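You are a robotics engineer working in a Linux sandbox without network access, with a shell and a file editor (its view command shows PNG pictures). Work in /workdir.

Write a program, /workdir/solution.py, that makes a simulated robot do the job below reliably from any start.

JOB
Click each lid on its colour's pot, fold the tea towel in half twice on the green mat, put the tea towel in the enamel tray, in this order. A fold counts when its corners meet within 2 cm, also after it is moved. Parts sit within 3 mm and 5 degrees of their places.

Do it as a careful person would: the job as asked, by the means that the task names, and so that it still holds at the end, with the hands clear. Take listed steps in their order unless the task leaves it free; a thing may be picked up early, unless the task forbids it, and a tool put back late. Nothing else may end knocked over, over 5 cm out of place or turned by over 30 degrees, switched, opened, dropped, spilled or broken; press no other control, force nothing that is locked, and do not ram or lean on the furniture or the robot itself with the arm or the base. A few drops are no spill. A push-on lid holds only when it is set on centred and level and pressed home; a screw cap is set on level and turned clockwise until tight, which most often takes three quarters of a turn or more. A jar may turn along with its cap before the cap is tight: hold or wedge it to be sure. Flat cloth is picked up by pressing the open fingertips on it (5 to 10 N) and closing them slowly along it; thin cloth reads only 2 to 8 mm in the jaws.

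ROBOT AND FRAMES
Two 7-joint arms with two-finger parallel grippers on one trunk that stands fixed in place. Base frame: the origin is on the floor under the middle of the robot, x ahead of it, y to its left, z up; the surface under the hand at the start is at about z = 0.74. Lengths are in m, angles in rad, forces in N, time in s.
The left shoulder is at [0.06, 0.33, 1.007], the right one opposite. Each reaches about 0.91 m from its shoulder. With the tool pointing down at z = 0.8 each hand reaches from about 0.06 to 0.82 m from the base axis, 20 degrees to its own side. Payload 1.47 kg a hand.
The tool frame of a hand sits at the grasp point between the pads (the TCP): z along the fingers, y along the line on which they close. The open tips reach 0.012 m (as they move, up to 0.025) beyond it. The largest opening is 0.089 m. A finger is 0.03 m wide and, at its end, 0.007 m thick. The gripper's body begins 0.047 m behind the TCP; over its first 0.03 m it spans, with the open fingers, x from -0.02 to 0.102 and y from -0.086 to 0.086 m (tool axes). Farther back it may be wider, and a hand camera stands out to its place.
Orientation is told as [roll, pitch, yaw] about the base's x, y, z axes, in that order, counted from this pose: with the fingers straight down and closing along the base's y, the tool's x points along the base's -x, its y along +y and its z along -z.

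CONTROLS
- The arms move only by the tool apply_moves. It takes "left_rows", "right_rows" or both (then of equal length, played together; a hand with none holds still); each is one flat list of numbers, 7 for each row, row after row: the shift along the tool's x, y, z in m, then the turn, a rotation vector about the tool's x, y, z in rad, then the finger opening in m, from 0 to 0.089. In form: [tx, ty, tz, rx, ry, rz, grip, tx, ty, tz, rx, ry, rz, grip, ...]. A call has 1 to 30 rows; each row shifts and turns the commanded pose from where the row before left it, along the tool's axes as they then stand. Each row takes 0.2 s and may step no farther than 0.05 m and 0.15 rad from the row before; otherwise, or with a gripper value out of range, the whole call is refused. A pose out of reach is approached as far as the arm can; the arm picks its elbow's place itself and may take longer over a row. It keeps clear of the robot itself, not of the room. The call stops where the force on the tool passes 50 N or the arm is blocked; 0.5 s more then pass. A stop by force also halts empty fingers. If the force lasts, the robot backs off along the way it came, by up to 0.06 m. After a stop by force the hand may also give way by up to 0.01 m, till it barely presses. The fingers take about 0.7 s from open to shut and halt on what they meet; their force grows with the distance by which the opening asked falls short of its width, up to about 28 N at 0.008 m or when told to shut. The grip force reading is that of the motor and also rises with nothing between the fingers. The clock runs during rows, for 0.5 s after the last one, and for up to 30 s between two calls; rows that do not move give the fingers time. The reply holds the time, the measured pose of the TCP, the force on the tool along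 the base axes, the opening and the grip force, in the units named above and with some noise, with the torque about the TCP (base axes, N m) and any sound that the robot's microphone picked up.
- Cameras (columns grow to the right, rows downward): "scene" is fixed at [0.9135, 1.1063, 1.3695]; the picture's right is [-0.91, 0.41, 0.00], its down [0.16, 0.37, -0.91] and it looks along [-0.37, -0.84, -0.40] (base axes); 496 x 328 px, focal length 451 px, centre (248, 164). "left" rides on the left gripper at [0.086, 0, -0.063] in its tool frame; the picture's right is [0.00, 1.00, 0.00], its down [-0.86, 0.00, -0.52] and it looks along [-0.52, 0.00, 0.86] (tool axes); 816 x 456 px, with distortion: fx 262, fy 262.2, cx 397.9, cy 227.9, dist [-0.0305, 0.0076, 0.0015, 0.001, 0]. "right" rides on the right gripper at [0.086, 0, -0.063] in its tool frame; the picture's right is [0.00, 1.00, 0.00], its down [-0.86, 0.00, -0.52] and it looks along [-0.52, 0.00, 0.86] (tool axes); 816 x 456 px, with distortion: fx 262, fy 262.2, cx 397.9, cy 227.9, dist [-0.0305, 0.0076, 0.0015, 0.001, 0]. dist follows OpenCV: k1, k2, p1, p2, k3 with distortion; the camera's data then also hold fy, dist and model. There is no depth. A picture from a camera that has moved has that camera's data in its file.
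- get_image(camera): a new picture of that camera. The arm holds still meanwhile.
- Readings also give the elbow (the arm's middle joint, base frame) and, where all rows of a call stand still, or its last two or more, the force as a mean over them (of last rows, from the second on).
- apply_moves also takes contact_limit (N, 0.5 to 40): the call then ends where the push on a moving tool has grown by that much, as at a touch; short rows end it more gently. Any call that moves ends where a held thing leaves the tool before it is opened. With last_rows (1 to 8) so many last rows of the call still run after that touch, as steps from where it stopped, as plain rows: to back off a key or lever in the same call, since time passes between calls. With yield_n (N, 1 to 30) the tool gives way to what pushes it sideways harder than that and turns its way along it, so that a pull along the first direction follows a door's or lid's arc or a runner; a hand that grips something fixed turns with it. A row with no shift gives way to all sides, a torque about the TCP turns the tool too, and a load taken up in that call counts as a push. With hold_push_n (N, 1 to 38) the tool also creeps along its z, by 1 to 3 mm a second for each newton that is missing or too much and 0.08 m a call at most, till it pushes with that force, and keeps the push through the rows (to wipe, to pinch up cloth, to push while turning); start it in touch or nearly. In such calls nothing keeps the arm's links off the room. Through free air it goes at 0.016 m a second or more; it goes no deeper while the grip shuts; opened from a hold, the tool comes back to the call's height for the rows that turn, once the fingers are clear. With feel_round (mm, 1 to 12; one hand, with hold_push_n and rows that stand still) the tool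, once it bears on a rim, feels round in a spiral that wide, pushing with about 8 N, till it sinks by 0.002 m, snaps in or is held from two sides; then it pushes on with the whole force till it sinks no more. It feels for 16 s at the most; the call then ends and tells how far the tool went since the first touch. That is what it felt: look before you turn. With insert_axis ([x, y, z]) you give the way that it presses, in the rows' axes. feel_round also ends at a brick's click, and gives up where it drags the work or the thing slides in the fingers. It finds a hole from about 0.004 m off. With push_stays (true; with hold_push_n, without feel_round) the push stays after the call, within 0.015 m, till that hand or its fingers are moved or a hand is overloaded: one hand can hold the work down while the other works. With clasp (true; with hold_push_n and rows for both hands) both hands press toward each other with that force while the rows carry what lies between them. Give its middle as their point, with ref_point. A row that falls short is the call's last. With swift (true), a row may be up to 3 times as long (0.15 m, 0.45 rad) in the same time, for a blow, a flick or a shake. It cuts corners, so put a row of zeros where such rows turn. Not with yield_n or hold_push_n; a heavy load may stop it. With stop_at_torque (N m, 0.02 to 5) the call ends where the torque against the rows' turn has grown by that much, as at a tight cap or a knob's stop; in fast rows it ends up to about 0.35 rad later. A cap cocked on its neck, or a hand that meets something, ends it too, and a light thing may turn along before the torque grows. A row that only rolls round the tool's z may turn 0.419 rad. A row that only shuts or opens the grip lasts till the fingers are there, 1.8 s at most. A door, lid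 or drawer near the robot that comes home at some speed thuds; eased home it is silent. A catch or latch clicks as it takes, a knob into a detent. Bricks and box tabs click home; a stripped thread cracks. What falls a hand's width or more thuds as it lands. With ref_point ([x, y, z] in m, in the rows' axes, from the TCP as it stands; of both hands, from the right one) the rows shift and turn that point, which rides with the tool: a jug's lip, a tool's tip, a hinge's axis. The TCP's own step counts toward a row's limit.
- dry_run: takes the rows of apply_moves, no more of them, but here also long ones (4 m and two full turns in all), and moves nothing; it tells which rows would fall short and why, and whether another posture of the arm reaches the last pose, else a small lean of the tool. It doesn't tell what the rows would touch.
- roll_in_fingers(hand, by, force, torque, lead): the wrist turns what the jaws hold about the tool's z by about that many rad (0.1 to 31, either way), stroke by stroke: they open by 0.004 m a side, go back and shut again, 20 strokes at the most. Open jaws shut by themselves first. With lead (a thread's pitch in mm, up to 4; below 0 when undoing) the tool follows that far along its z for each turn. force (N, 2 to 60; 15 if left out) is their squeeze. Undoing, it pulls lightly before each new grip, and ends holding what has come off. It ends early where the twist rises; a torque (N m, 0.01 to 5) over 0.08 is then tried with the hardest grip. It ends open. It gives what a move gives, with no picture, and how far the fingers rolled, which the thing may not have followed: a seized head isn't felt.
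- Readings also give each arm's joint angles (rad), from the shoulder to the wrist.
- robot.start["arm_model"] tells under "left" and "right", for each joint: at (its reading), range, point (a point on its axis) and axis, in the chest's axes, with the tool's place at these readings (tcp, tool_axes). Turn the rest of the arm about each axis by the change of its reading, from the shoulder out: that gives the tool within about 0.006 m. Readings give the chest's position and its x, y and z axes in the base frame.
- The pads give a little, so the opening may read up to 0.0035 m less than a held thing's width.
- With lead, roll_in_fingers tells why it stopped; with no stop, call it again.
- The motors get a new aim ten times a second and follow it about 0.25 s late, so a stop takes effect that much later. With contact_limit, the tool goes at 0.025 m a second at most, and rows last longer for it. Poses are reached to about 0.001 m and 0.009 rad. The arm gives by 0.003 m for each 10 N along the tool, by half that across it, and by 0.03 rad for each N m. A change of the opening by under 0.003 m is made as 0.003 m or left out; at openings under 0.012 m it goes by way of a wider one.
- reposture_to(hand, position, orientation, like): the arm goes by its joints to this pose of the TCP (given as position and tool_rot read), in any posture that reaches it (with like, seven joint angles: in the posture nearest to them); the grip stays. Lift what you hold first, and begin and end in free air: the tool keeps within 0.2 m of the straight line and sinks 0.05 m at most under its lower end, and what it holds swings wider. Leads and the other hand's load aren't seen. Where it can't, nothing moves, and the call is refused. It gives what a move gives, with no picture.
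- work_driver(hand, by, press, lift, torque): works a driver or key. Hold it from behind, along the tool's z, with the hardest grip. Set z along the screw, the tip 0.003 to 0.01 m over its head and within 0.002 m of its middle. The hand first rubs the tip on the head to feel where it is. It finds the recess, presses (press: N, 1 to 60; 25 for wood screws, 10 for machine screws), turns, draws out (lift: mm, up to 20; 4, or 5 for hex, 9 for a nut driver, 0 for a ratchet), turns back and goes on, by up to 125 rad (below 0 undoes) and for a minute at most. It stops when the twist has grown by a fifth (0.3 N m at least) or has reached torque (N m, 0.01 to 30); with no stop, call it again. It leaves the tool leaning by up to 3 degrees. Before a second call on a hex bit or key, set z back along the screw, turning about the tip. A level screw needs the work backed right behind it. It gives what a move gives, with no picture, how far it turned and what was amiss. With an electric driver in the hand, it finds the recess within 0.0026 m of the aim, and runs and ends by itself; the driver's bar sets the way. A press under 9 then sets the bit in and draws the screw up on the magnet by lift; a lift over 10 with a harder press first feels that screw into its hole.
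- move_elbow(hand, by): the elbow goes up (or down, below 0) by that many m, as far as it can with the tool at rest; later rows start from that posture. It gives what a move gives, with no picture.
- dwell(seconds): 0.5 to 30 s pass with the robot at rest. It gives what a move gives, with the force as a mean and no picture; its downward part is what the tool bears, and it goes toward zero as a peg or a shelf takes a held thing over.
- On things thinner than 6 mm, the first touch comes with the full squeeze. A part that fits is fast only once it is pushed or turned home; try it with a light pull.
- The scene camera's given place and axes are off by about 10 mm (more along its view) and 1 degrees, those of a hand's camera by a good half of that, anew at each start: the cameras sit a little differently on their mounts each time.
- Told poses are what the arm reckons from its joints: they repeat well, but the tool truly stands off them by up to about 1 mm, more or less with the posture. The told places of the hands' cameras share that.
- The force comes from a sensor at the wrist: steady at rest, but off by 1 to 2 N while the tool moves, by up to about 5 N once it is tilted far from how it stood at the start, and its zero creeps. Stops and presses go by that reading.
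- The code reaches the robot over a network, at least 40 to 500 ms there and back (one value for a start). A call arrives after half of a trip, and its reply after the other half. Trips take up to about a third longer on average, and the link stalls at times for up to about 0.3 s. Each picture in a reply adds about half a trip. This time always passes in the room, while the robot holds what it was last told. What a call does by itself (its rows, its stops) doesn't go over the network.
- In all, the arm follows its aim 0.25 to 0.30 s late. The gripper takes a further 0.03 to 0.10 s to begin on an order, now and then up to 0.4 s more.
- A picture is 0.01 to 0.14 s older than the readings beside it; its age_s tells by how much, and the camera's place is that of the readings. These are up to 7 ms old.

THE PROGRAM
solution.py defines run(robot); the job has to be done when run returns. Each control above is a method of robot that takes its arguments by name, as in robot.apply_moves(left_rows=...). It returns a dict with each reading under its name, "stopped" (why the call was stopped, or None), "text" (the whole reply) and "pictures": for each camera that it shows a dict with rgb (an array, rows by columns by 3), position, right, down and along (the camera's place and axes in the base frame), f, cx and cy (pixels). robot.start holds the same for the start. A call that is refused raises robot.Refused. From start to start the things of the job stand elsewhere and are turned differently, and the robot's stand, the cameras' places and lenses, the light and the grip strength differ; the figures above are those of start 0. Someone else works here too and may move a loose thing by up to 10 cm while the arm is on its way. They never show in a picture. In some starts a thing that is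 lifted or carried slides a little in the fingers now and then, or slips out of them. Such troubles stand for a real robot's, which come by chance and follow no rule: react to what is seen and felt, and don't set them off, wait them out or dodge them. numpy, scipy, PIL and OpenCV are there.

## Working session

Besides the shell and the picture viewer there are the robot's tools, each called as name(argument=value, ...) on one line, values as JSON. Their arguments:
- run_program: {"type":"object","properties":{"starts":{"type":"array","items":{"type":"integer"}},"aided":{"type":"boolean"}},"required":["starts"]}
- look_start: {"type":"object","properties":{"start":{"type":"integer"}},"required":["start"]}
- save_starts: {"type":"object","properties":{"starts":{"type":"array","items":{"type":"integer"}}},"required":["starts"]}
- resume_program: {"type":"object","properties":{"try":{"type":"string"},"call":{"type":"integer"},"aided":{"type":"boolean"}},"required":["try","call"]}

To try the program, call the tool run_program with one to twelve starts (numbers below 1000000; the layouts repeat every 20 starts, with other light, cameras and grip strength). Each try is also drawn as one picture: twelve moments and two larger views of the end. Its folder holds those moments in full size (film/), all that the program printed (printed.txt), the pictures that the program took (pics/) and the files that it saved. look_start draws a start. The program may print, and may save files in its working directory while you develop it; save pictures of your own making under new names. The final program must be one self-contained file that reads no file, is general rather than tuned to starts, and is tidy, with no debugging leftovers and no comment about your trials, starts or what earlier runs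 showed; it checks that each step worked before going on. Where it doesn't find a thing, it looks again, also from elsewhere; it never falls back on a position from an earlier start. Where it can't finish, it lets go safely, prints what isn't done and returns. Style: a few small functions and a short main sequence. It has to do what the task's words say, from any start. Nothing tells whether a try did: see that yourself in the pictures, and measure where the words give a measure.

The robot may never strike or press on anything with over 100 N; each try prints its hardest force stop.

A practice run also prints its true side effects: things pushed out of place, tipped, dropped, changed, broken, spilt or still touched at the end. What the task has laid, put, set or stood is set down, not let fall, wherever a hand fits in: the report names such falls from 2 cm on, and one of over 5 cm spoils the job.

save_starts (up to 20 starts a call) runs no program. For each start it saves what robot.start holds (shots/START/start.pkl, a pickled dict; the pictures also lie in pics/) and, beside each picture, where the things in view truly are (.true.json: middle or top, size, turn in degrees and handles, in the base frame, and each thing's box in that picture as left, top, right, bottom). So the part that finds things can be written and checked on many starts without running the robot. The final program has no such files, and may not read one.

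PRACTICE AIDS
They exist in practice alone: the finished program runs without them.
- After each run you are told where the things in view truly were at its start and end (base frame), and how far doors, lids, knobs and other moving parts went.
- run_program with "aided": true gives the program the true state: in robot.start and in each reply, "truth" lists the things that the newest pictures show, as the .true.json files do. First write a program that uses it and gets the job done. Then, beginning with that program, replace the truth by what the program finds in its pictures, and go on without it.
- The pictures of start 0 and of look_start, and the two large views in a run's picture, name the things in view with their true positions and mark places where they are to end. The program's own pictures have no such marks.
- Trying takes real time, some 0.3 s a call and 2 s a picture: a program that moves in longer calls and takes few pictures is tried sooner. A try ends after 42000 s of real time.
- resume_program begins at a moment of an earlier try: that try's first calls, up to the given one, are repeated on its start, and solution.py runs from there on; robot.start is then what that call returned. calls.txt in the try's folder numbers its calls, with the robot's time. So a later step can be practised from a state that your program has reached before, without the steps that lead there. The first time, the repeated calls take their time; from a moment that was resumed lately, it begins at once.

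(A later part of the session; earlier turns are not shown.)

View /workdir/dev/v.png

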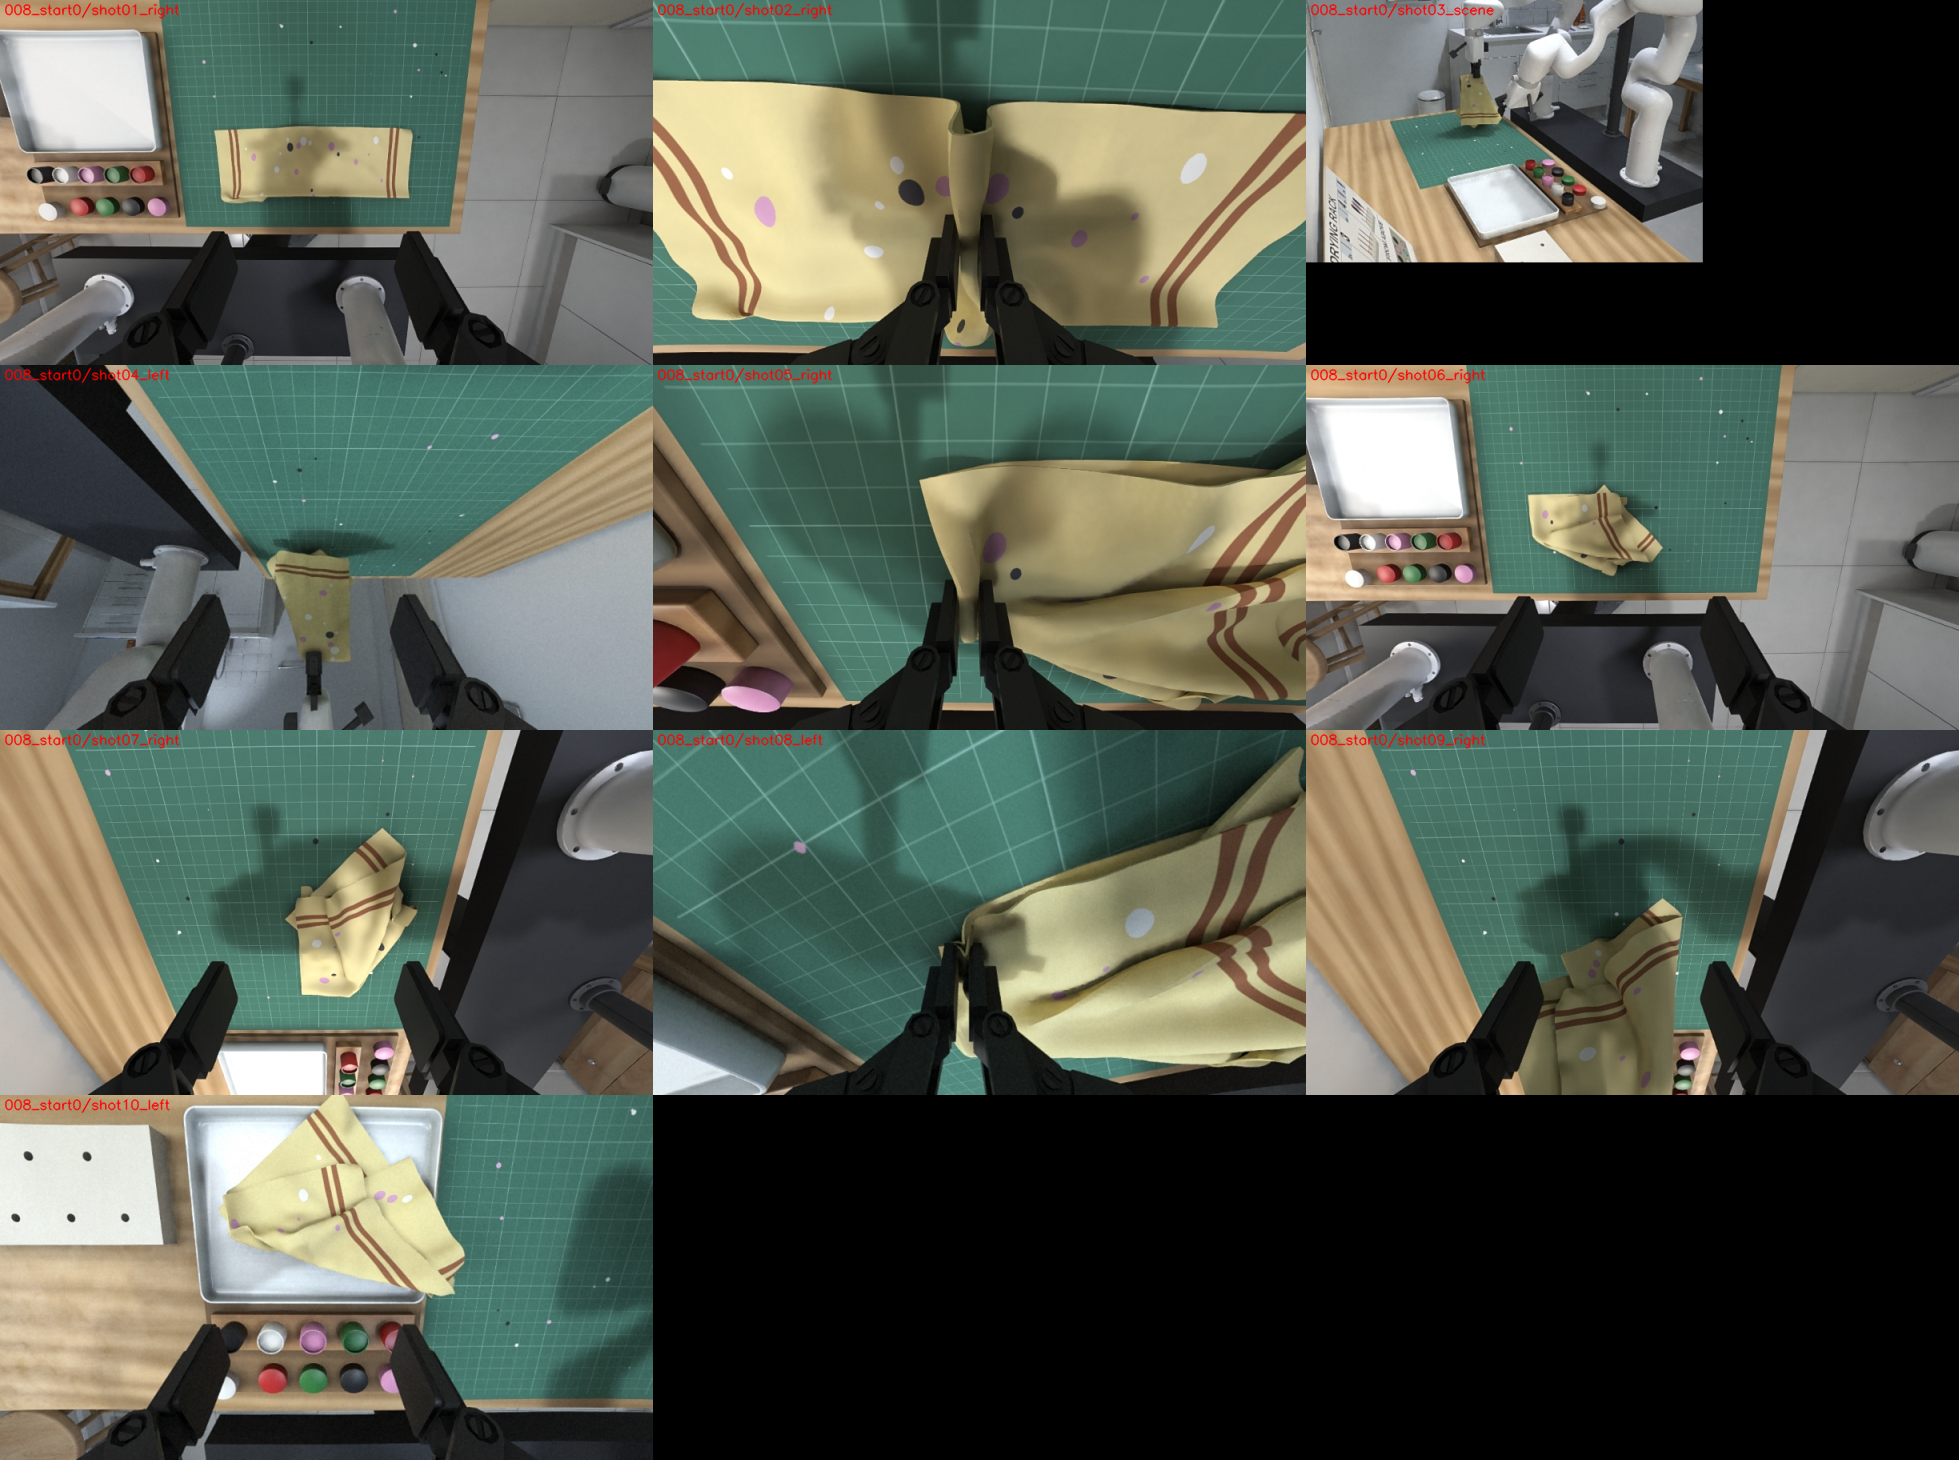

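```bash
cd /workdir; ls dev; cat dev/lib1.py; cat dev/lib2.py
```

```text
build.sh
cal0.py
e1.py
e2.py
e3.py
e4.py
e5.py
e6.py
e7.py
kin.py
lg.sh
lib0.py
lib1.py
lib2.py
m_left.png
m_right.png
m_scene.png
mont.py
rounds.py
sl.py
t_cal.py
t_col.py
t_lid.py
t_tow.py
t_tow2.py
t_z.py
v.png
v.py
vis.py
vis2.py
vis3.py
import time, pickle
import numpy as np, cv2
from scipy.spatial.transform import Rotation as Rot

DOWN = np.diag([-1.0, 1.0, -1.0])
PI = np.pi
SIDE = {'left': 1, 'right': -1}
def frame(yaw, lean=(0, 0)):
    """lean: horizontal vector, the way the fingertips are swung from straight down, in rad."""
    return Rot.from_rotvec([lean[1], -lean[0], 0]).as_matrix() @ Rot.from_rotvec([0, 0, yaw]).as_matrix() @ DOWN
def P(xyz, yaw, lean=(0, 0)):
    return np.array([*xyz, yaw, *lean], float)

LOG = open('log.txt', 'w')
def log(*a):
    print(*a, file=LOG, flush=True)
class Bot:
    def __init__(s, robot):
        s.r = robot; s.last = robot.start; s.truth = robot.start.get('truth')
        s.grip = {h: min(0.089, robot.start[h + '_finger_gap']) for h in SIDE}
        for h in SIDE:
            if s.grip[h] < 0.012: s.grip[h] = 0
    def pose(s, h):
        R = Rot.from_euler('xyz', s.last[h + '_tool_rot']).as_matrix()
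        z = -R[:, 2]; n = np.hypot(z[0], z[1])
        lean = z[:2] / max(n, 1e-9) * np.arctan2(n, -z[2])
        Y = Rot.from_rotvec([lean[1], -lean[0], 0]).as_matrix().T @ R
        yaw = np.arctan2(Y[1, 0], Y[0, 0])
        q = s.last[h + '_joint angles']; p = s.last[h + '_position']
        guess = np.arctan2(p[1] - 0.33 * SIDE[h], p[0] - 0.06) + SIDE[h] * (PI + q[6])
        yaw += 2 * PI * np.round((guess - yaw) / (2 * PI))
        return P(p, yaw, lean)
    def go(s, step=0.048, grip=None, swift=False, opts={}, **tg):
        hs = list(tg); nw = len(tg[hs[0]]); turn = 0.145
        if swift: step, turn, opts = 0.12, 0.4, dict(opts, swift=True)
        way = {h: [s.pose(h)] + list(tg[h]) for h in hs}
        path = {h: [way[h][0]] for h in hs}
        for i in range(nw):
            n = 1
            for h in hs:
                d = way[h][i + 1] - way[h][i]
                n = max(n, int(np.ceil(np.linalg.norm(d[:3]) / step)), int(np.ceil(np.linalg.norm(d[3:]) * 1.05 / turn)))
            for h in hs: path[h] += list(np.linspace(way[h][i], way[h][i + 1], n + 1)[1:])
        if grip is not None:
            for h in hs: s.grip[h] = grip[h] if isinstance(grip, dict) else grip
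        rows = {h: [s.row(a, b, s.grip[h]) for a, b in zip(path[h], path[h][1:])] for h in hs}
        for k in range(0, len(rows[hs[0]]), 30):
            s.call('apply_moves', **{h + '_rows': [float(v) for r in rows[h][k:k + 30] for v in r] for h in hs}, **opts)
            if s.last['stopped']: break
        return s.last
    def row(s, a, b, g):
        A, B = frame(a[3], a[4:]), frame(b[3], b[4:])
        return [*(A.T @ (b[:3] - a[:3])), *Rot.from_matrix(A.T @ B).as_rotvec(), g]
    def call(s, name, **kw):
        t = time.time()
        r = getattr(s.r, name)(**kw)
        if 'left_position' in r: s.last = r
        hs = [h for h in SIDE if h + '_rows' in kw]
        log(name, 't=%.1f' % s.last['time_s'], 'real %.1f' % (time.time() - t), *['%s %s F%s gap %s %s q%s' % (h[0], s.pose(h).round(3).tolist(), s.last[h + '_wrist_force'], s.last[h + '_finger_gap'], s.last[h + '_gripper_force'], np.round(s.last[h + '_joint angles'], 1).tolist()) for h in hs], r['stopped'] or '', *[l for l in r['text'].split('\n') if 'sound' in l or 'heard' in l])
        return r
    def fingers(s, gaps, hands, **opts):
        for h in hands: s.grip[h] = gaps[-1]
        return s.call('apply_moves', **{h + '_rows': [v for g in gaps for v in [0, 0, 0, 0, 0, 0, float(g)]] for h in hands}, **opts)
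    def pic(s, cam):
        r = s.call('get_image', camera=cam)
        s.truth = r.get('truth')
        s.n = getattr(s, 'n', 0) + 1
        pickle.dump(r, open('shot%02d_%s.pkl' % (s.n, cam), 'wb'))
        T = things(s.truth or [], 'tea towel')
        if T: log('  towel', T[0]['own_corners'], T[0]['top_z'], T[0]['lies_open'])
        return r['pictures'][cam]
def things(truth, name):
    return [t for t in truth if t['name'] == name]

TABLE = 0.74
def shoulder(h): return np.array([0.06, 0.33 * SIDE[h]])
def reach_lean(h, xyz, most=0.69):
    """Least outward lean with which the hand reaches xyz."""
    d = np.array(xyz[:2]) - shoulder(h); r = np.linalg.norm(d)
    for a in np.arange(0, 1.5, 0.02):
        wr = r - 0.247 * np.sin(a) - 0.076 * np.cos(a); wz = xyz[2] - 1.007 + 0.247 * np.cos(a) - 0.076 * np.sin(a)
        if np.hypot(wr, wz) < 0.635: break
    return d / r * a
def at(h, xyz, yaw, lean=None):
    lean = reach_lean(h, xyz) if lean is None else lean
    return P(np.array(xyz) - 0.024 * (frame(yaw, lean)[:, 2] + [0, 0, 1]), yaw, lean)
def yaw_for(h, closing, xy, prefer=None):
    """Yaw with the jaws closing along the angle 'closing', nearest to prefer."""
    d = np.array(xy[:2]) - shoulder(h)
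    mid = np.arctan2(d[1], d[0]) + SIDE[h] * PI
    prefer = mid if prefer is None else prefer
    c = [closing - PI / 2 + k * PI for k in range(-4, 5)]
    return min([y for y in c if abs(y - mid) < 2.7], key=lambda y: abs(y - prefer))
def unit(v): return np.array(v, float) / np.linalg.norm(v)
def ang(v): return np.arctan2(v[1], v[0])
def pinch(b, tg, opening=0.045, force=7, n=8, z0=0.772):
    hs = list(tg)
    b.go(**{h: [at(h, [*tg[h][0], 0.85], tg[h][1], reach_lean(h, [*tg[h][0], 0.765]))] for h in hs}, swift=True, grip=opening)
    b.go(**{h: [at(h, [*tg[h][0], z0], tg[h][1], reach_lean(h, [*tg[h][0], 0.765]))] for h in hs}, step=0.03)
    gaps = [opening] * 3 + list(np.linspace(opening, 0, n + 1)[1:]) + [0]
    for h in hs: b.grip[h] = 0
    b.call('apply_moves', **{h + '_rows': [v for i, g in enumerate(gaps) for v in [2e-4 * (-1) ** i, 0, 0, 0, 0, 0, float(g)]] for h in hs}, hold_push_n=force)
def corners(b): return np.array(things(b.truth, 'tea towel')[0]['own_corners'])
VARS = {0.3995: 0, 0.3966: 1, 0.4352: 2, 0.4528: 3, 0.3976: 4, 0.2901: 5}
def snap(b, h):
    v = View(b.pic(h), b.fix[h]) if hasattr(b, 'fix') else View(b.pic(h))
    T = things(b.truth or [], 'tea towel')
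    if T:
        C = np.array(T[0]['own_corners']); log('  dist', [(i, j, int(1e3 * np.linalg.norm(C[i] - C[j]))) for i in range(4) for j in range(i)])
    return v
def over(h, xy, height, yaw, tip=0.35):
    """Pose that puts the hand's camera that high above xy."""
    side = -np.array([np.cos(yaw), np.sin(yaw)])
    return P(np.r_[xy, TABLE + height] - frame(yaw, side * tip) @ [0.086, 0, -0.063], yaw, side * tip)
def survey(b, robot):
    V = [(h, View(robot.start['pictures'][h])) for h in SIDE]
    b.go(left=[P([0.4, 0.33, 1.1], PI, (0.2, 0))], right=[P([0.45, -0.22, 1.15], -PI, (0.35, 0))], swift=True)
    V += [(h, snap(b, h)) for h in SIDE]
    mat = calibrate(V)[0][12:14]; log('coarse', mat)
    rack = mat + [-0.13, 0.49]
    b.go(left=[at('left', [rack[0] - 0.05, rack[1] - 0.1, 0.95], PI / 2)], right=[over('right', mat + [-0.1, -0.05], 0.47, -PI / 2)], swift=True)
    V += [(h, snap(b, h)) for h in SIDE]
    b.go(left=[at('left', [rack[0] - 0.05, rack[1], 0.95], PI)], right=[over('right', mat + [-0.1, -0.1], 0.4, -1.5 * PI)], swift=True)
    V += [(h, snap(b, h)) for h in SIDE]
    b.go(left=[at('left', [rack[0] - 0.05, rack[1] + 0.08, 0.95], 1.5 * PI)], right=[at('right', [0.35, -0.6, 1.1], -PI)], swift=True)
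    V += [('left', snap(b, 'left'))]
    b.go(left=[over('left', mat + [-0.05, 0.25], 0.42, 1.5 * PI, 0.1)], swift=True)
    V += [('left', snap(b, 'left'))]
    b.go(left=[over('left', mat + [-0.03, 0.2], 0.45, PI)], swift=True)
    V += [('left', snap(b, 'left'))]
    x, r = calibrate(V)
    b.fix = {'left': x[:6], 'right': x[6:12]}; b.mat = x[12:14]; log('mat', x.round(4))
def look(b, hand='right'):
    free = [h for h in SIDE if b.grip[h] > 0]
    to = {'left': at('left', [b.mat[0] - 0.1, b.mat[1] + 0.5, 1.02], PI), 'right': over('right', b.mat + [-0.05, 0], 0.47, -PI)}
    if hand == 'left': to['left'] = over('left', b.mat + [-0.08, 0.17], 0.4, PI)
    b.go(**{h: [b.pose(h) + [0, 0, max(0, 0.9 - b.pose(h)[2]), 0, 0, 0], to[h]] for h in free}, swift=True, grip=0.089)
    return towel_outline(snap(b, hand), b.mat)
def reach(h, xy): return np.linalg.norm(xy - shoulder(h))
def holding(b, hs):
    return all(b.grip[h] == 0 and b.last[h + '_finger_gap'] > 0.0006 for h in hs)
def let_go(b, hs, back=(0, 0)):
    b.fingers([0.015, 0.03], hs)
    b.go(**{h: [b.pose(h) + [*back, 0.04, 0, 0, 0]] for h in hs}, step=0.02)
def take(b, h, tip, prefer=None):
    p = tip[0] + b.depth * tip[1]
    pinch(b, {h: (p, yaw_for(h, ang(tip[1]), p, prefer))}, 2 * b.depth, z0=0.776)
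    if holding(b, [h]): return True
    log('MISSED', h); let_go(b, [h]); return False
def drag_out(b, d):
    xe, yl = max(b.mat[0] - 0.14, 0.36), b.mat[1] + 0.32
    p = b.pose('right'); y0 = p[3]
    yr = min([y0 + PI / 2 - ang(d) + k * 2 * PI for k in (-1, 0, 1)], key=lambda y: abs(y + PI))
    if not -5.4 < yr < -0.9: yr = -PI
    b.go(right=[at('right', [*(p[:2] + b.mat) / 2, 1.05], y0), at('right', [xe + 0.08, yl - 0.09, 1.31], yr)])
    if not holding(b, ['right']): return False
    b.go(right=[at('right', [xe + 0.08, yl - 0.09, 1.27], yr), at('right', [xe, yl - 0.62, 0.81], yr), at('right', [xe, yl - 0.66, 0.8], yr)])
    return holding(b, ['right'])
def lay(b, depth, xb, extra, slack):
    p = {h: b.pose(h) for h in SIDE}
    span = (p['left'] - p['right'])[:2]; turn = PI / 2 - ang(span); span = np.linalg.norm(span)
    yaw = {h: p[h][3] + turn for h in SIDE}
    yleft = b.mat[1] + 0.32 - (0.11 if span < 0.44 else 0.08)
    y = {'left': yleft, 'right': yleft - span + 0.012}
    far = min(xb + depth + extra, 0.06 + np.sqrt(0.85 ** 2 - (0.33 - yleft) ** 2))
    top = 0.765 + depth
    in_ = unit(p['left'][:2] - p['right'][:2]) * 0.006
    b.go(**{h: [at(h, [*(p[h][:2] - SIDE[h] * in_), 0.84], p[h][3]), at(h, [far - 0.08, y[h], top + 0.05], yaw[h])] for h in SIDE})
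    if not holding(b, SIDE): log('LOST'); return 0
    p0 = b.pose('right')
    b.go(right=[p0 - [0, 0.1, 0, 0, 0, 0]], step=0.005, opts=dict(contact_limit=2.0))
    if not holding(b, SIDE): log('LOST'); return 0
    y['right'] += b.pose('right')[1] - p0[1] + slack; log('span', span, y['left'] - y['right'])
    b.pic('scene'); snap(b, 'right')
    if y['left'] - y['right'] > 0.44 + slack and depth > 0.27: top -= 0.06
    way = [(far, top + 0.03), (far - 0.01, top), (xb + 0.04, 0.795), (xb, 0.774)]
    b.go(**{h: [at(h, [x, y[h], z], yaw[h]) for x, z in way] for h in SIDE})
    return y['left'] - y['right'] + slack if holding(b, SIDE) else 0
def put_down(b):
    hs = [h for h in SIDE if b.grip[h] == 0]
    for h in hs:
        if holding(b, [h]): b.go(**{h: [at(h, [*(b.mat + [-0.12, 0.15 * SIDE[h]]), 0.79], b.pose(h)[3])]})
    if hs: let_go(b, hs)
def far_from(b, T, h):
    other = b.pose('left' if h == 'right' else 'right')[:2]
    return [(t, np.linalg.norm(t[0] - other)) for t in T if np.linalg.norm(t[0] - other) > 0.3 and reach(h, t[0] + b.depth * t[1]) < 0.72]
def spread(b, c, stripes, xb):
    m = c.mean(0)
    tip = max([t for t in tips(c, stripes) if reach('right', t[0]) < 0.72], key=lambda t: t[2] + np.linalg.norm(t[0] - m))
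    log('TIP', tip)
    if not take(b, 'right', tip) or not drag_out(b, tip[1]): return
    for _ in range(2):
        T = far_from(b, tips(*look(b, 'left')), 'left'); log('TAILS', [(t[0].round(3).tolist(), round(t[2], 2), round(d, 3)) for t, d in T])
        if not T: return
        if take(b, 'left', max(T, key=lambda a: np.sqrt(a[0][2]) + 2 * a[1])[0], PI): break
    else: return
    for n in range(3):
        if holding(b, ['right']):
            span = lay(b, 0.3, xb, 0.12, 0.01)
            if not span: return
            if 0.37 < span < 0.44: return let_go(b, list(SIDE))
            let_go(b, ['right'])
        T = far_from(b, tips(*look(b)), 'right'); log('PEAKS', [(t[0].round(3).tolist(), round(t[2], 2), round(d, 3)) for t, d in T])
        if not T or n == 2: return
        take(b, 'right', max(T, key=lambda a: np.sqrt(a[0][2]) - abs(a[1] - 0.4) / 0.1)[0], -PI + 0.5)
def fold_grips(c, u, half):
    v = np.array([u[1], -u[0]]); a, t = c @ u, c @ v
    out = {}
    for h in SIDE:
        e = a * SIDE[h]; end = np.percentile(e, 95)
        far = np.median([t[np.abs(e - end + k) < 0.003].max() for k in np.arange(0.025, 0.061, 0.005)])
        edge = e[np.abs(t - far + half) < 0.01].max()
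        out[h] = (edge - 0.022) * SIDE[h] * u + (far - half) * v
    return out
def midline(c, u):
    """Ends of the line along u that halves the outline, and the width across it."""
    v = np.array([-u[1], u[0]]); a, t = c @ u, c @ v
    S = np.arange(a.min() + 0.02, a.max() - 0.02, 0.006)
    lo, hi = [np.array([f(t[np.abs(a - s) < 0.003]) for s in S]) for f in (np.min, np.max)]
    w = np.percentile(hi - lo, 75); ok = np.abs(hi - lo - w) < 0.008
    k, m = np.polyfit(S[ok], (lo + hi)[ok] / 2, 1)
    on = np.abs(t - k * a - m) < 0.012
    return [e * u + (k * e + m) * v for e in (a[on].min(), a[on].max())], w, ok.mean()
def long_axis(c):
    _, (w, h), a = cv2.minAreaRect(c.astype(np.float32)); a = np.radians(a) + (PI / 2 if h > w else 0)
    u = np.array([np.cos(a), np.sin(a)])
    return (u if u[1] > 0 else -u), max(w, h), min(w, h)
```

```bash
cd /workdir; cat dev/vis.py dev/vis2.py dev/vis3.py; cat dev/e7.py; cat dev/cal0.py; cat dev/build.sh
```

```text
import numpy as np, cv2
from scipy.optimize import least_squares
from scipy.spatial.transform import Rotation as Rot
TABLE = 0.74

class View:
    """A hand camera's picture with its geometry; fix is the mount's error (shift, turn)."""
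    def __init__(self, pic, fix=np.zeros(6)):
        self.rgb = pic['rgb']
        self.K = np.array([[pic['f'], 0, pic['cx']], [0, pic.get('fy', pic['f']), pic['cy']], [0, 0, 1.0]])
        self.dist = np.array(pic.get('dist', np.zeros(5)), float)
        self.told_R = Rot.from_matrix(np.array([pic['right'], pic['down'], pic['along']]).T).as_matrix()
        self.told_p = np.array(pic['position'], float)
        self.correct(fix)
    def correct(self, fix):
        self.p = self.told_p + self.told_R @ fix[:3]
        self.R = self.told_R @ Rot.from_rotvec(fix[3:]).as_matrix()
    def pixel(self, pts):
        c = (np.asarray(pts, float) - self.p) @ self.R
        xy = np.clip(c[..., :2] / np.maximum(c[..., 2:], 1e-6), -2.2, 2.2)
        x, y = xy[..., 0], xy[..., 1]
        k1, k2, p1, p2, k3 = self.dist
        r2 = x * x + y * y
        s = 1 + r2 * (k1 + r2 * (k2 + r2 * k3))
        u = x * s + 2 * p1 * x * y + p2 * (r2 + 2 * x * x)
        v = y * s + p1 * (r2 + 2 * y * y) + 2 * p2 * x * y
        return np.stack([u * self.K[0, 0] + self.K[0, 2], v * self.K[1, 1] + self.K[1, 2]], -1) - HALF
    def rays(self, px):
        n = cv2.undistortPoints(np.asarray(px, float).reshape(-1, 1, 2) + HALF, self.K, self.dist)[:, 0]
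        return np.c_[n, np.ones(len(n))]
    def ground(self, rays, z=TABLE):
        d = rays @ self.R.T
        return self.p[:2] + d[:, :2] * ((z - self.p[2]) / np.minimum(d[:, 2:], -1e-3))
    def plan(self, lo, hi, z=TABLE, res=0.001, img=None):
        """The picture redrawn on a level plane: rows along x, columns along y."""
        X, Y = np.meshgrid(np.arange(lo[0], hi[0], res), np.arange(lo[1], hi[1], res), indexing='ij')
        px = self.pixel(np.stack([X, Y, np.full_like(X, z)], -1)).astype(np.float32)
        return cv2.remap(self.rgb if img is None else img, px, None, cv2.INTER_LINEAR)
HALF = 0.0

def sample(img, px):
    px = np.asarray(px, np.float32)
    out = cv2.remap(img, px.reshape(px.shape[0], -1, 2), None, cv2.INTER_LINEAR, borderMode=cv2.BORDER_REPLICATE)
    return out.reshape(px.shape[:-1] + img.shape[2:])

def chroma(rgb, blur=0.8):
    f = cv2.GaussianBlur(rgb.astype(np.float32), (0, 0), blur) + 4
    return np.log(f[..., 0] / f[..., 1]), np.log(f[..., 2] / f[..., 1]), f[..., 1] - 4

def biggest(mask):
    n, lab, st, _ = cv2.connectedComponentsWithStats(mask.astype(np.uint8), connectivity=4)
    return lab == 1 + np.argmax(st[1:, 4]) if n > 1 else mask.astype(bool)

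def mat_edge(view):
    """Rays to the points where green mat meets wood."""
    green = green_mask(view.rgb)
    cs = cv2.findContours(green.astype(np.uint8), cv2.RETR_EXTERNAL, cv2.CHAIN_APPROX_NONE)[0]
    if not cs: return np.zeros((0, 3))
    c = max(cs, key=len)[:, 0].astype(float)
    t = np.roll(c, -4, 0) - np.roll(c, 4, 0)
    n = np.c_[-t[:, 1], t[:, 0]] / np.maximum(np.linalg.norm(t, axis=1), 1e-6)[:, None]
    s = np.arange(-4, 5.01, 0.5)
    prof = sample(view.rgb.astype(np.float32), c[:, None] + s[:, None] * n[:, None])
    red = prof[..., 0] - prof[..., 1]
    inner, outer = red[:, :3].mean(1), red[:, -3:].mean(1)
    share = np.clip((red - inner[:, None]) / np.maximum(outer - inner, 1)[:, None], 0, 1)
    off = s[-1] + 0.25 - 0.5 * share.sum(1)
    o = prof[:, -3:].mean(1) + 4
    h, w = green.shape
    ok = (o[:, 0] > 1.12 * o[:, 1]) & (o[:, 1] > 1.15 * o[:, 2]) & (outer - inner > 25) & (np.abs(c - [w / 2, h / 2]) < [w / 2 - 7, h / 2 - 7]).all(1)
    return view.rays((c + off[:, None] * n)[ok][::2]) if ok.any() else np.zeros((0, 3))

def turn2(a):
    return np.array([[np.cos(a), -np.sin(a)], [np.sin(a), np.cos(a)]])

MAT_HALF = np.array([0.25, 0.32])
def green_mask(rgb):
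    rg, bg, g = chroma(rgb)
    green = (rg < -0.2) & (bg < 0.15) & (bg - rg > 0.12) & (g > 25)
    return biggest(cv2.morphologyEx(green.astype(np.uint8), cv2.MORPH_CLOSE, np.ones((3, 3))))

def calibrate(views):
    """Fits the mat's rectangle and both cameras' mount errors to the mat's edges. views: [(hand, View)]"""
    edges = [mat_edge(v) for _, v in views]
    lo, res = np.array([0.0, -1.0]), 0.004
    green = np.max([v.plan(lo, (1.3, 0.7), res=res, img=green_mask(v.rgb).astype(np.uint8)) for _, v in views], 0)
    c, size, a = cv2.minAreaRect(np.argwhere(biggest(cv2.morphologyEx(green, cv2.MORPH_OPEN, np.ones((7, 7))))).astype(np.float32))
    a = (np.radians(a) + np.pi / 4) % (np.pi / 2) - np.pi / 4
    x = np.r_[np.zeros(12), lo + np.array(c) * res, a, 0, 0]
    def misfit(x):
        out = []
        for (h, v), e in zip(views, edges):
            v.correct(x[:6] if h == 'left' else x[6:12])
            p = v.ground(e)
            d = np.abs((p - x[12:14]) @ turn2(x[14])) - MAT_HALF
            out.append(d.max(1) * 0.4 / np.linalg.norm(np.c_[p, np.full(len(p), TABLE)] - v.p, axis=1) - x[15 if h == 'left' else 16])
        return np.concatenate(out)
    prior = np.tile([0.005] * 3 + [0.01] * 3, 2)
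    for scale in (0.01, 0.003, 0.001, 0.0005):
        def cost(x):
            r = misfit(x) / scale
            return np.r_[np.sign(r) * np.sqrt(np.log1p(r * r)) * 0.5, x[:12] / prior, x[15:] / 0.0003]
        x = least_squares(cost, x, x_scale=0.003, max_nfev=15).x
    r = misfit(x)
    return x, r
from vis import *
# log(red/green), log(blue/green) under white light
TINTS = {'wood': (0.21, -0.31), 'mat': (-0.44, -0.17), 'plain': (0.0, 0.0), 'pink': (0.33, 0.2),
         'green': (-0.48, -0.47), 'red': (0.85, -0.03)}
NAMES = list(TINTS)
LID = (0.021, 0.016, 0.757)
POT = (0.018, 0.028, 0.775)
def white_point(view):
    rg, bg, g = chroma(view.rgb)
    m = green_mask(view.rgb)
    return np.array([np.median(rg[m]), np.median(bg[m])]) - TINTS['mat']
def classify(view, white):
    rg, bg, g = chroma(view.rgb)
    d = [np.hypot(rg - white[0] - a, bg - white[1] - b) for a, b in TINTS.values()]
    lab = np.argmin(d, 0)
    lab[(g < 35) & (np.hypot(rg - white[0], bg - white[1]) < 0.3)] = NAMES.index('plain')
    return lab.astype(np.uint8), g
def colour_mask(view, colour):
    if colour == 'white': return (view.lab == 2) & (view.g > 85)
    if colour == 'black': return (view.lab == 2) & (view.g < 135)
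    return view.lab == NAMES.index(colour)
def disc(r, res):
    k = np.arange(-int(0.036 / res), int(0.036 / res) + 1) * res
    return (np.hypot(*np.meshgrid(k, k)) < r).astype(np.float32)
def spots(view, colour, lo, hi):
    res = 0.002
    own = view.plan(lo, hi, 0.77, res, colour_mask(view, colour).astype(np.float32))
    inner, ring = disc(0.017, res), disc(0.035, res) - disc(0.027, res)
    score = cv2.filter2D(own, -1, inner / inner.sum() - 1.5 * ring / ring.sum())
    out = []
    while score.max() > 0.3 and len(out) < 6:
        i, j = np.unravel_index(score.argmax(), score.shape)
        out.append((lo + np.array([i, j]) * res, score[i, j]))
        cv2.circle(score, (int(j), int(i)), 18, 0, -1)
    return out
RING = np.c_[np.cos(np.arange(96) * np.pi / 48), np.sin(np.arange(96) * np.pi / 48)]
def rims(x, shape):
    r, h, _ = shape
    pts = np.vstack([np.c_[RING * r, np.full(96, s * h / 2)] for s in (1, -1)])
    return Rot.from_rotvec([x[3], x[4], 0]).apply(pts) + x[:3]
def outline_edges(view, pts, colour, span):
    n = RING[::2]
    px = view.pixel(pts)
    at = px[np.argmax(px @ n.T, 0)]
    s = np.arange(-span - 2.5, span + 2.6, 0.5)
    line = at[:, None] + s[:, None] * n[:, None]
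    prof = sample(view.rgb.astype(np.float32), line)
    own = sample(colour_mask(view, colour).astype(np.float32), line)
    back = sample((view.lab < 2).astype(np.float32), line)
    grad = np.linalg.norm(prof[:, 6:-4] - prof[:, 4:-6], axis=2)
    fit = grad * own[:, :-10] * back[:, 10:]
    k = fit.argmax(1)
    w = np.maximum(grad - 0.5 * grad[np.arange(len(k)), k][:, None], 0) * (np.abs(np.arange(grad.shape[1]) - k[:, None]) <= 3)
    off = (w * s[5:-5]).sum(1) / np.maximum(w.sum(1), 1e-6)
    h, wd = view.lab.shape
    ok = (fit.max(1) > 5) & (np.abs(at - [wd / 2, h / 2]) < [wd / 2 - 4, h / 2 - 4]).all(1)
    return n[ok], ((at * n).sum(1) + off)[ok]
def fit_round(views, colour, shape, x, free):
    x0 = np.array(x, float); x = x0.copy()
    sigma = np.array([1, 1, 0.01, 0.5, 0.5]) * free
    for span, scale in ((0.009, 2), (0.005, 1), (0.002, 0.5)):
        edges = [outline_edges(v, rims(x, shape), colour, np.ceil(span * v.K[0, 0] / np.linalg.norm(v.p - x[:3]))) for v in views]
        def misfit(u):
            pts = rims(x0 + u * sigma, shape)
            return np.concatenate([(v.pixel(pts) @ n.T).max(0) - d for v, (n, d) in zip(views, edges)])
        def cost(u):
            r = misfit(u) / scale
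            return np.r_[np.sign(r) * np.sqrt(np.log1p(r * r)), u]
        u = least_squares(cost, (x - x0) / np.maximum(sigma, 1e-9), x_scale=[0.002, 0.002, 0.3, 0.3, 0.3], max_nfev=12).x
        x = x0 + u * sigma
    r = misfit(u)
    return x, np.sum(np.abs(r) < 0.7) / (48 * len(views)), (np.median(r) if len(r) else 0)
from vis2 import *
RES = 0.002
def towel_mask(view):
    rg, bg, g = chroma(view.rgb)
    white = white_point(view)
    rg, bg = rg - white[0], bg - white[1]
    yellow = ((bg < -0.22) & (rg > -0.12) & (rg < -0.41 * bg) & (g > 20)).astype(np.uint8)
    yellow = cv2.morphologyEx(yellow, cv2.MORPH_OPEN, np.ones((3, 3)))
    return yellow, ((rg > -0.15) & (g > 12)).astype(np.uint8), ((rg > 0.25) & (bg < -0.2)).astype(np.uint8)
def ball(r):
    return cv2.getStructuringElement(cv2.MORPH_ELLIPSE, (2 * int(r / RES) + 1,) * 2)
def towel_outline(view, mat, z=TABLE + 0.003):
    lo, hi = mat - MAT_HALF - 0.1, mat + MAT_HALF + 0.1
    yellow, other, brown = [view.plan(lo, hi, z, RES, m * 255) > 127 for m in towel_mask(view)]
    on_mat = np.zeros_like(other); k = int(0.108 / RES); on_mat[k:-k, k:-k] = True
    body = biggest(cv2.morphologyEx(yellow.astype(np.uint8), cv2.MORPH_CLOSE, ball(0.012)))
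    near = cv2.dilate(body.astype(np.uint8), ball(0.04)) > 0
    mask = (near & other & on_mat) | (body & other & ~on_mat) | (body & yellow)
    mask = biggest(cv2.morphologyEx(cv2.morphologyEx(mask.astype(np.uint8), cv2.MORPH_CLOSE, ball(0.002)), cv2.MORPH_OPEN, ball(0.002)))
    cs = cv2.findContours(mask.astype(np.uint8), cv2.RETR_EXTERNAL, cv2.CHAIN_APPROX_NONE)[0]
    if not cs: return None
    c = lo + max(cs, key=len)[:, 0, ::-1] * RES
    c = np.vstack([c, c[:1]])
    c = (c + np.roll(c, 1, 0) + np.roll(c, -1, 0)) / 3
    s = np.r_[0, np.cumsum(np.linalg.norm(np.diff(c, axis=0), axis=1))]
    t = np.arange(0, s[-1], RES)
    out = np.c_[np.interp(t, s, c[:, 0]), np.interp(t, s, c[:, 1])]
    if area(out) < 0: out = out[::-1]
    return out, lo + np.argwhere(brown & mask) * RES
def area(c):
    return cv2.contourArea(c.astype(np.float32), True)
def unit(v):
    v = np.asarray(v, float)
    return v / np.maximum(np.linalg.norm(v, axis=-1, keepdims=True), 1e-9)
def tips(c, stripes):
    """(place, inward direction, how much it looks like a true corner) for each point of the outline that juts out."""
    def opening(a, b):
        fwd, back = unit(np.roll(c, -b, 0) - np.roll(c, -a, 0)), unit(np.roll(c, b, 0) - np.roll(c, a, 0))
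        return np.arctan2(fwd[:, 0] * back[:, 1] - fwd[:, 1] * back[:, 0], (fwd * back).sum(1)) % (2 * np.pi), fwd
    sharp = opening(0, 6)[0]; close, fwd = opening(2, 12); wide = opening(10, 26)[0]
    jut = 0.7 * opening(0, 10)[0] + 0.3 * opening(0, 25)[0]
    out = []
    for i in np.flatnonzero((jut < 2.55) & (jut == np.min([np.roll(jut, k) for k in range(-14, 15)], 0))):
        flaw = abs(close[i] - np.pi / 2) + 0.6 * min(abs(wide[i] - np.pi / 2), 0.8) + max(sharp[i] - 1.8, 0)
        striped = (np.linalg.norm(stripes - c[i], axis=1) < 0.055).sum() > 12
        inward = unit(unit(c[(i + 15) % len(c)] - c[i]) + unit(c[i - 15] - c[i]))
        out.append((c[i], inward, np.exp(-1.5 * flaw) * (1 if striped else 0.3)))
    return out
def run(robot):
    b = Bot(robot); b.fix = {'left': CAL[:6], 'right': CAL[6:12]}; b.mat = CAL[12:14]
    yl = b.mat[1] + 0.32
    c, stripes = towel_outline(snap(b, 'right'), b.mat)
    u, L, W = long_axis(c); ends, w, even = midline(c, np.array([u[1], -u[0]]))
    p = (ends[0] + ends[1]) / 2; y0 = yaw_for('right', ang(u), p)
    pinch(b, {'right': (p, y0)}, 0.08, 8, n=12, z0=0.772)
    snap(b, 'right')
    y0 += PI / 2 - ang(u); ye = yl - 0.13
    b.go(right=[at('right', [*p, 0.85], y0), at('right', [p[0], ye - 0.27, 1.0], y0)], left=[b.pose('left'), P([p[0], ye + 0.1, 0.95], 1.5 * PI, (0, -0.6))])
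    b.pic('scene'); snap(b, 'left')
    b.go(left=[at('left', [b.mat[0] - 0.1, b.mat[1] + 0.55, 1.02], PI)], swift=True)
    b.go(right=[at('right', [p[0], ye - dy, z], y0) for dy, z in [(0.27, 0.97), (0.04, 0.8), (0, 0.774)]])
    snap(b, 'right')
    let_go(b, ['right'])
    c, stripes = look(b)
    u, L, W = long_axis(c); ends, w, even = midline(c, u)
    log('CARRY', 'area %.4f L %.3f W %.3f w %.3f even %.2f' % (area(c), L, W, w, even), ends)
    b.go(right=[over('right', b.mat + [-0.05, -0.1], 0.3, -1.5 * PI, 0.1)], swift=True); snap(b, 'right')
    p, a, o = ends[1] - 0.03 * u, ang(u), 0.08
    y0 = yaw_for('left', a, p, 1.25 * PI)
    pinch(b, {'left': (p, y0)}, o, 8, n=12, z0=0.78)
    snap(b, 'left')
    y0 += PI / 2 - ang(u); t = b.mat + [0.05, 0.49]
    b.go(left=[at('left', [*p, 0.85], y0), at('left', [p[0], p[1] - 0.08, 1.04], y0)])
    snap(b, 'right')
    b.go(left=[at('left', [t[0], t[1] - 0.1, 1.04], y0)] + [at('left', [t[0], t[1] + dy, z], y0) for dy, z in [(-0.11, 0.98), (0.07, 0.82), (0.1, 0.787)]])
    let_go(b, ['left'])
    b.go(left=[at('left', [t[0], t[1] + 0.1, 0.9], y0), over('left', t - [0.03, 0], 0.3, PI)], swift=True, grip=0.089); snap(b, 'left')
CAL = np.array([0.0037, -0.0012, -0.0012, -0.0062, 0.0166, -0.0063, 0.0018, -0.0018, -0.0041, 0.0018, 0.0002, -0.0012, 0.5007, -0.22, 0.0031, -0.0002, -0.0])
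#!/bin/bash
cd /workdir; cat "$@" | grep -v '^from vis' > solution.py; python3 -c "import ast;ast.parse(open('/workdir/solution.py').read())"
```

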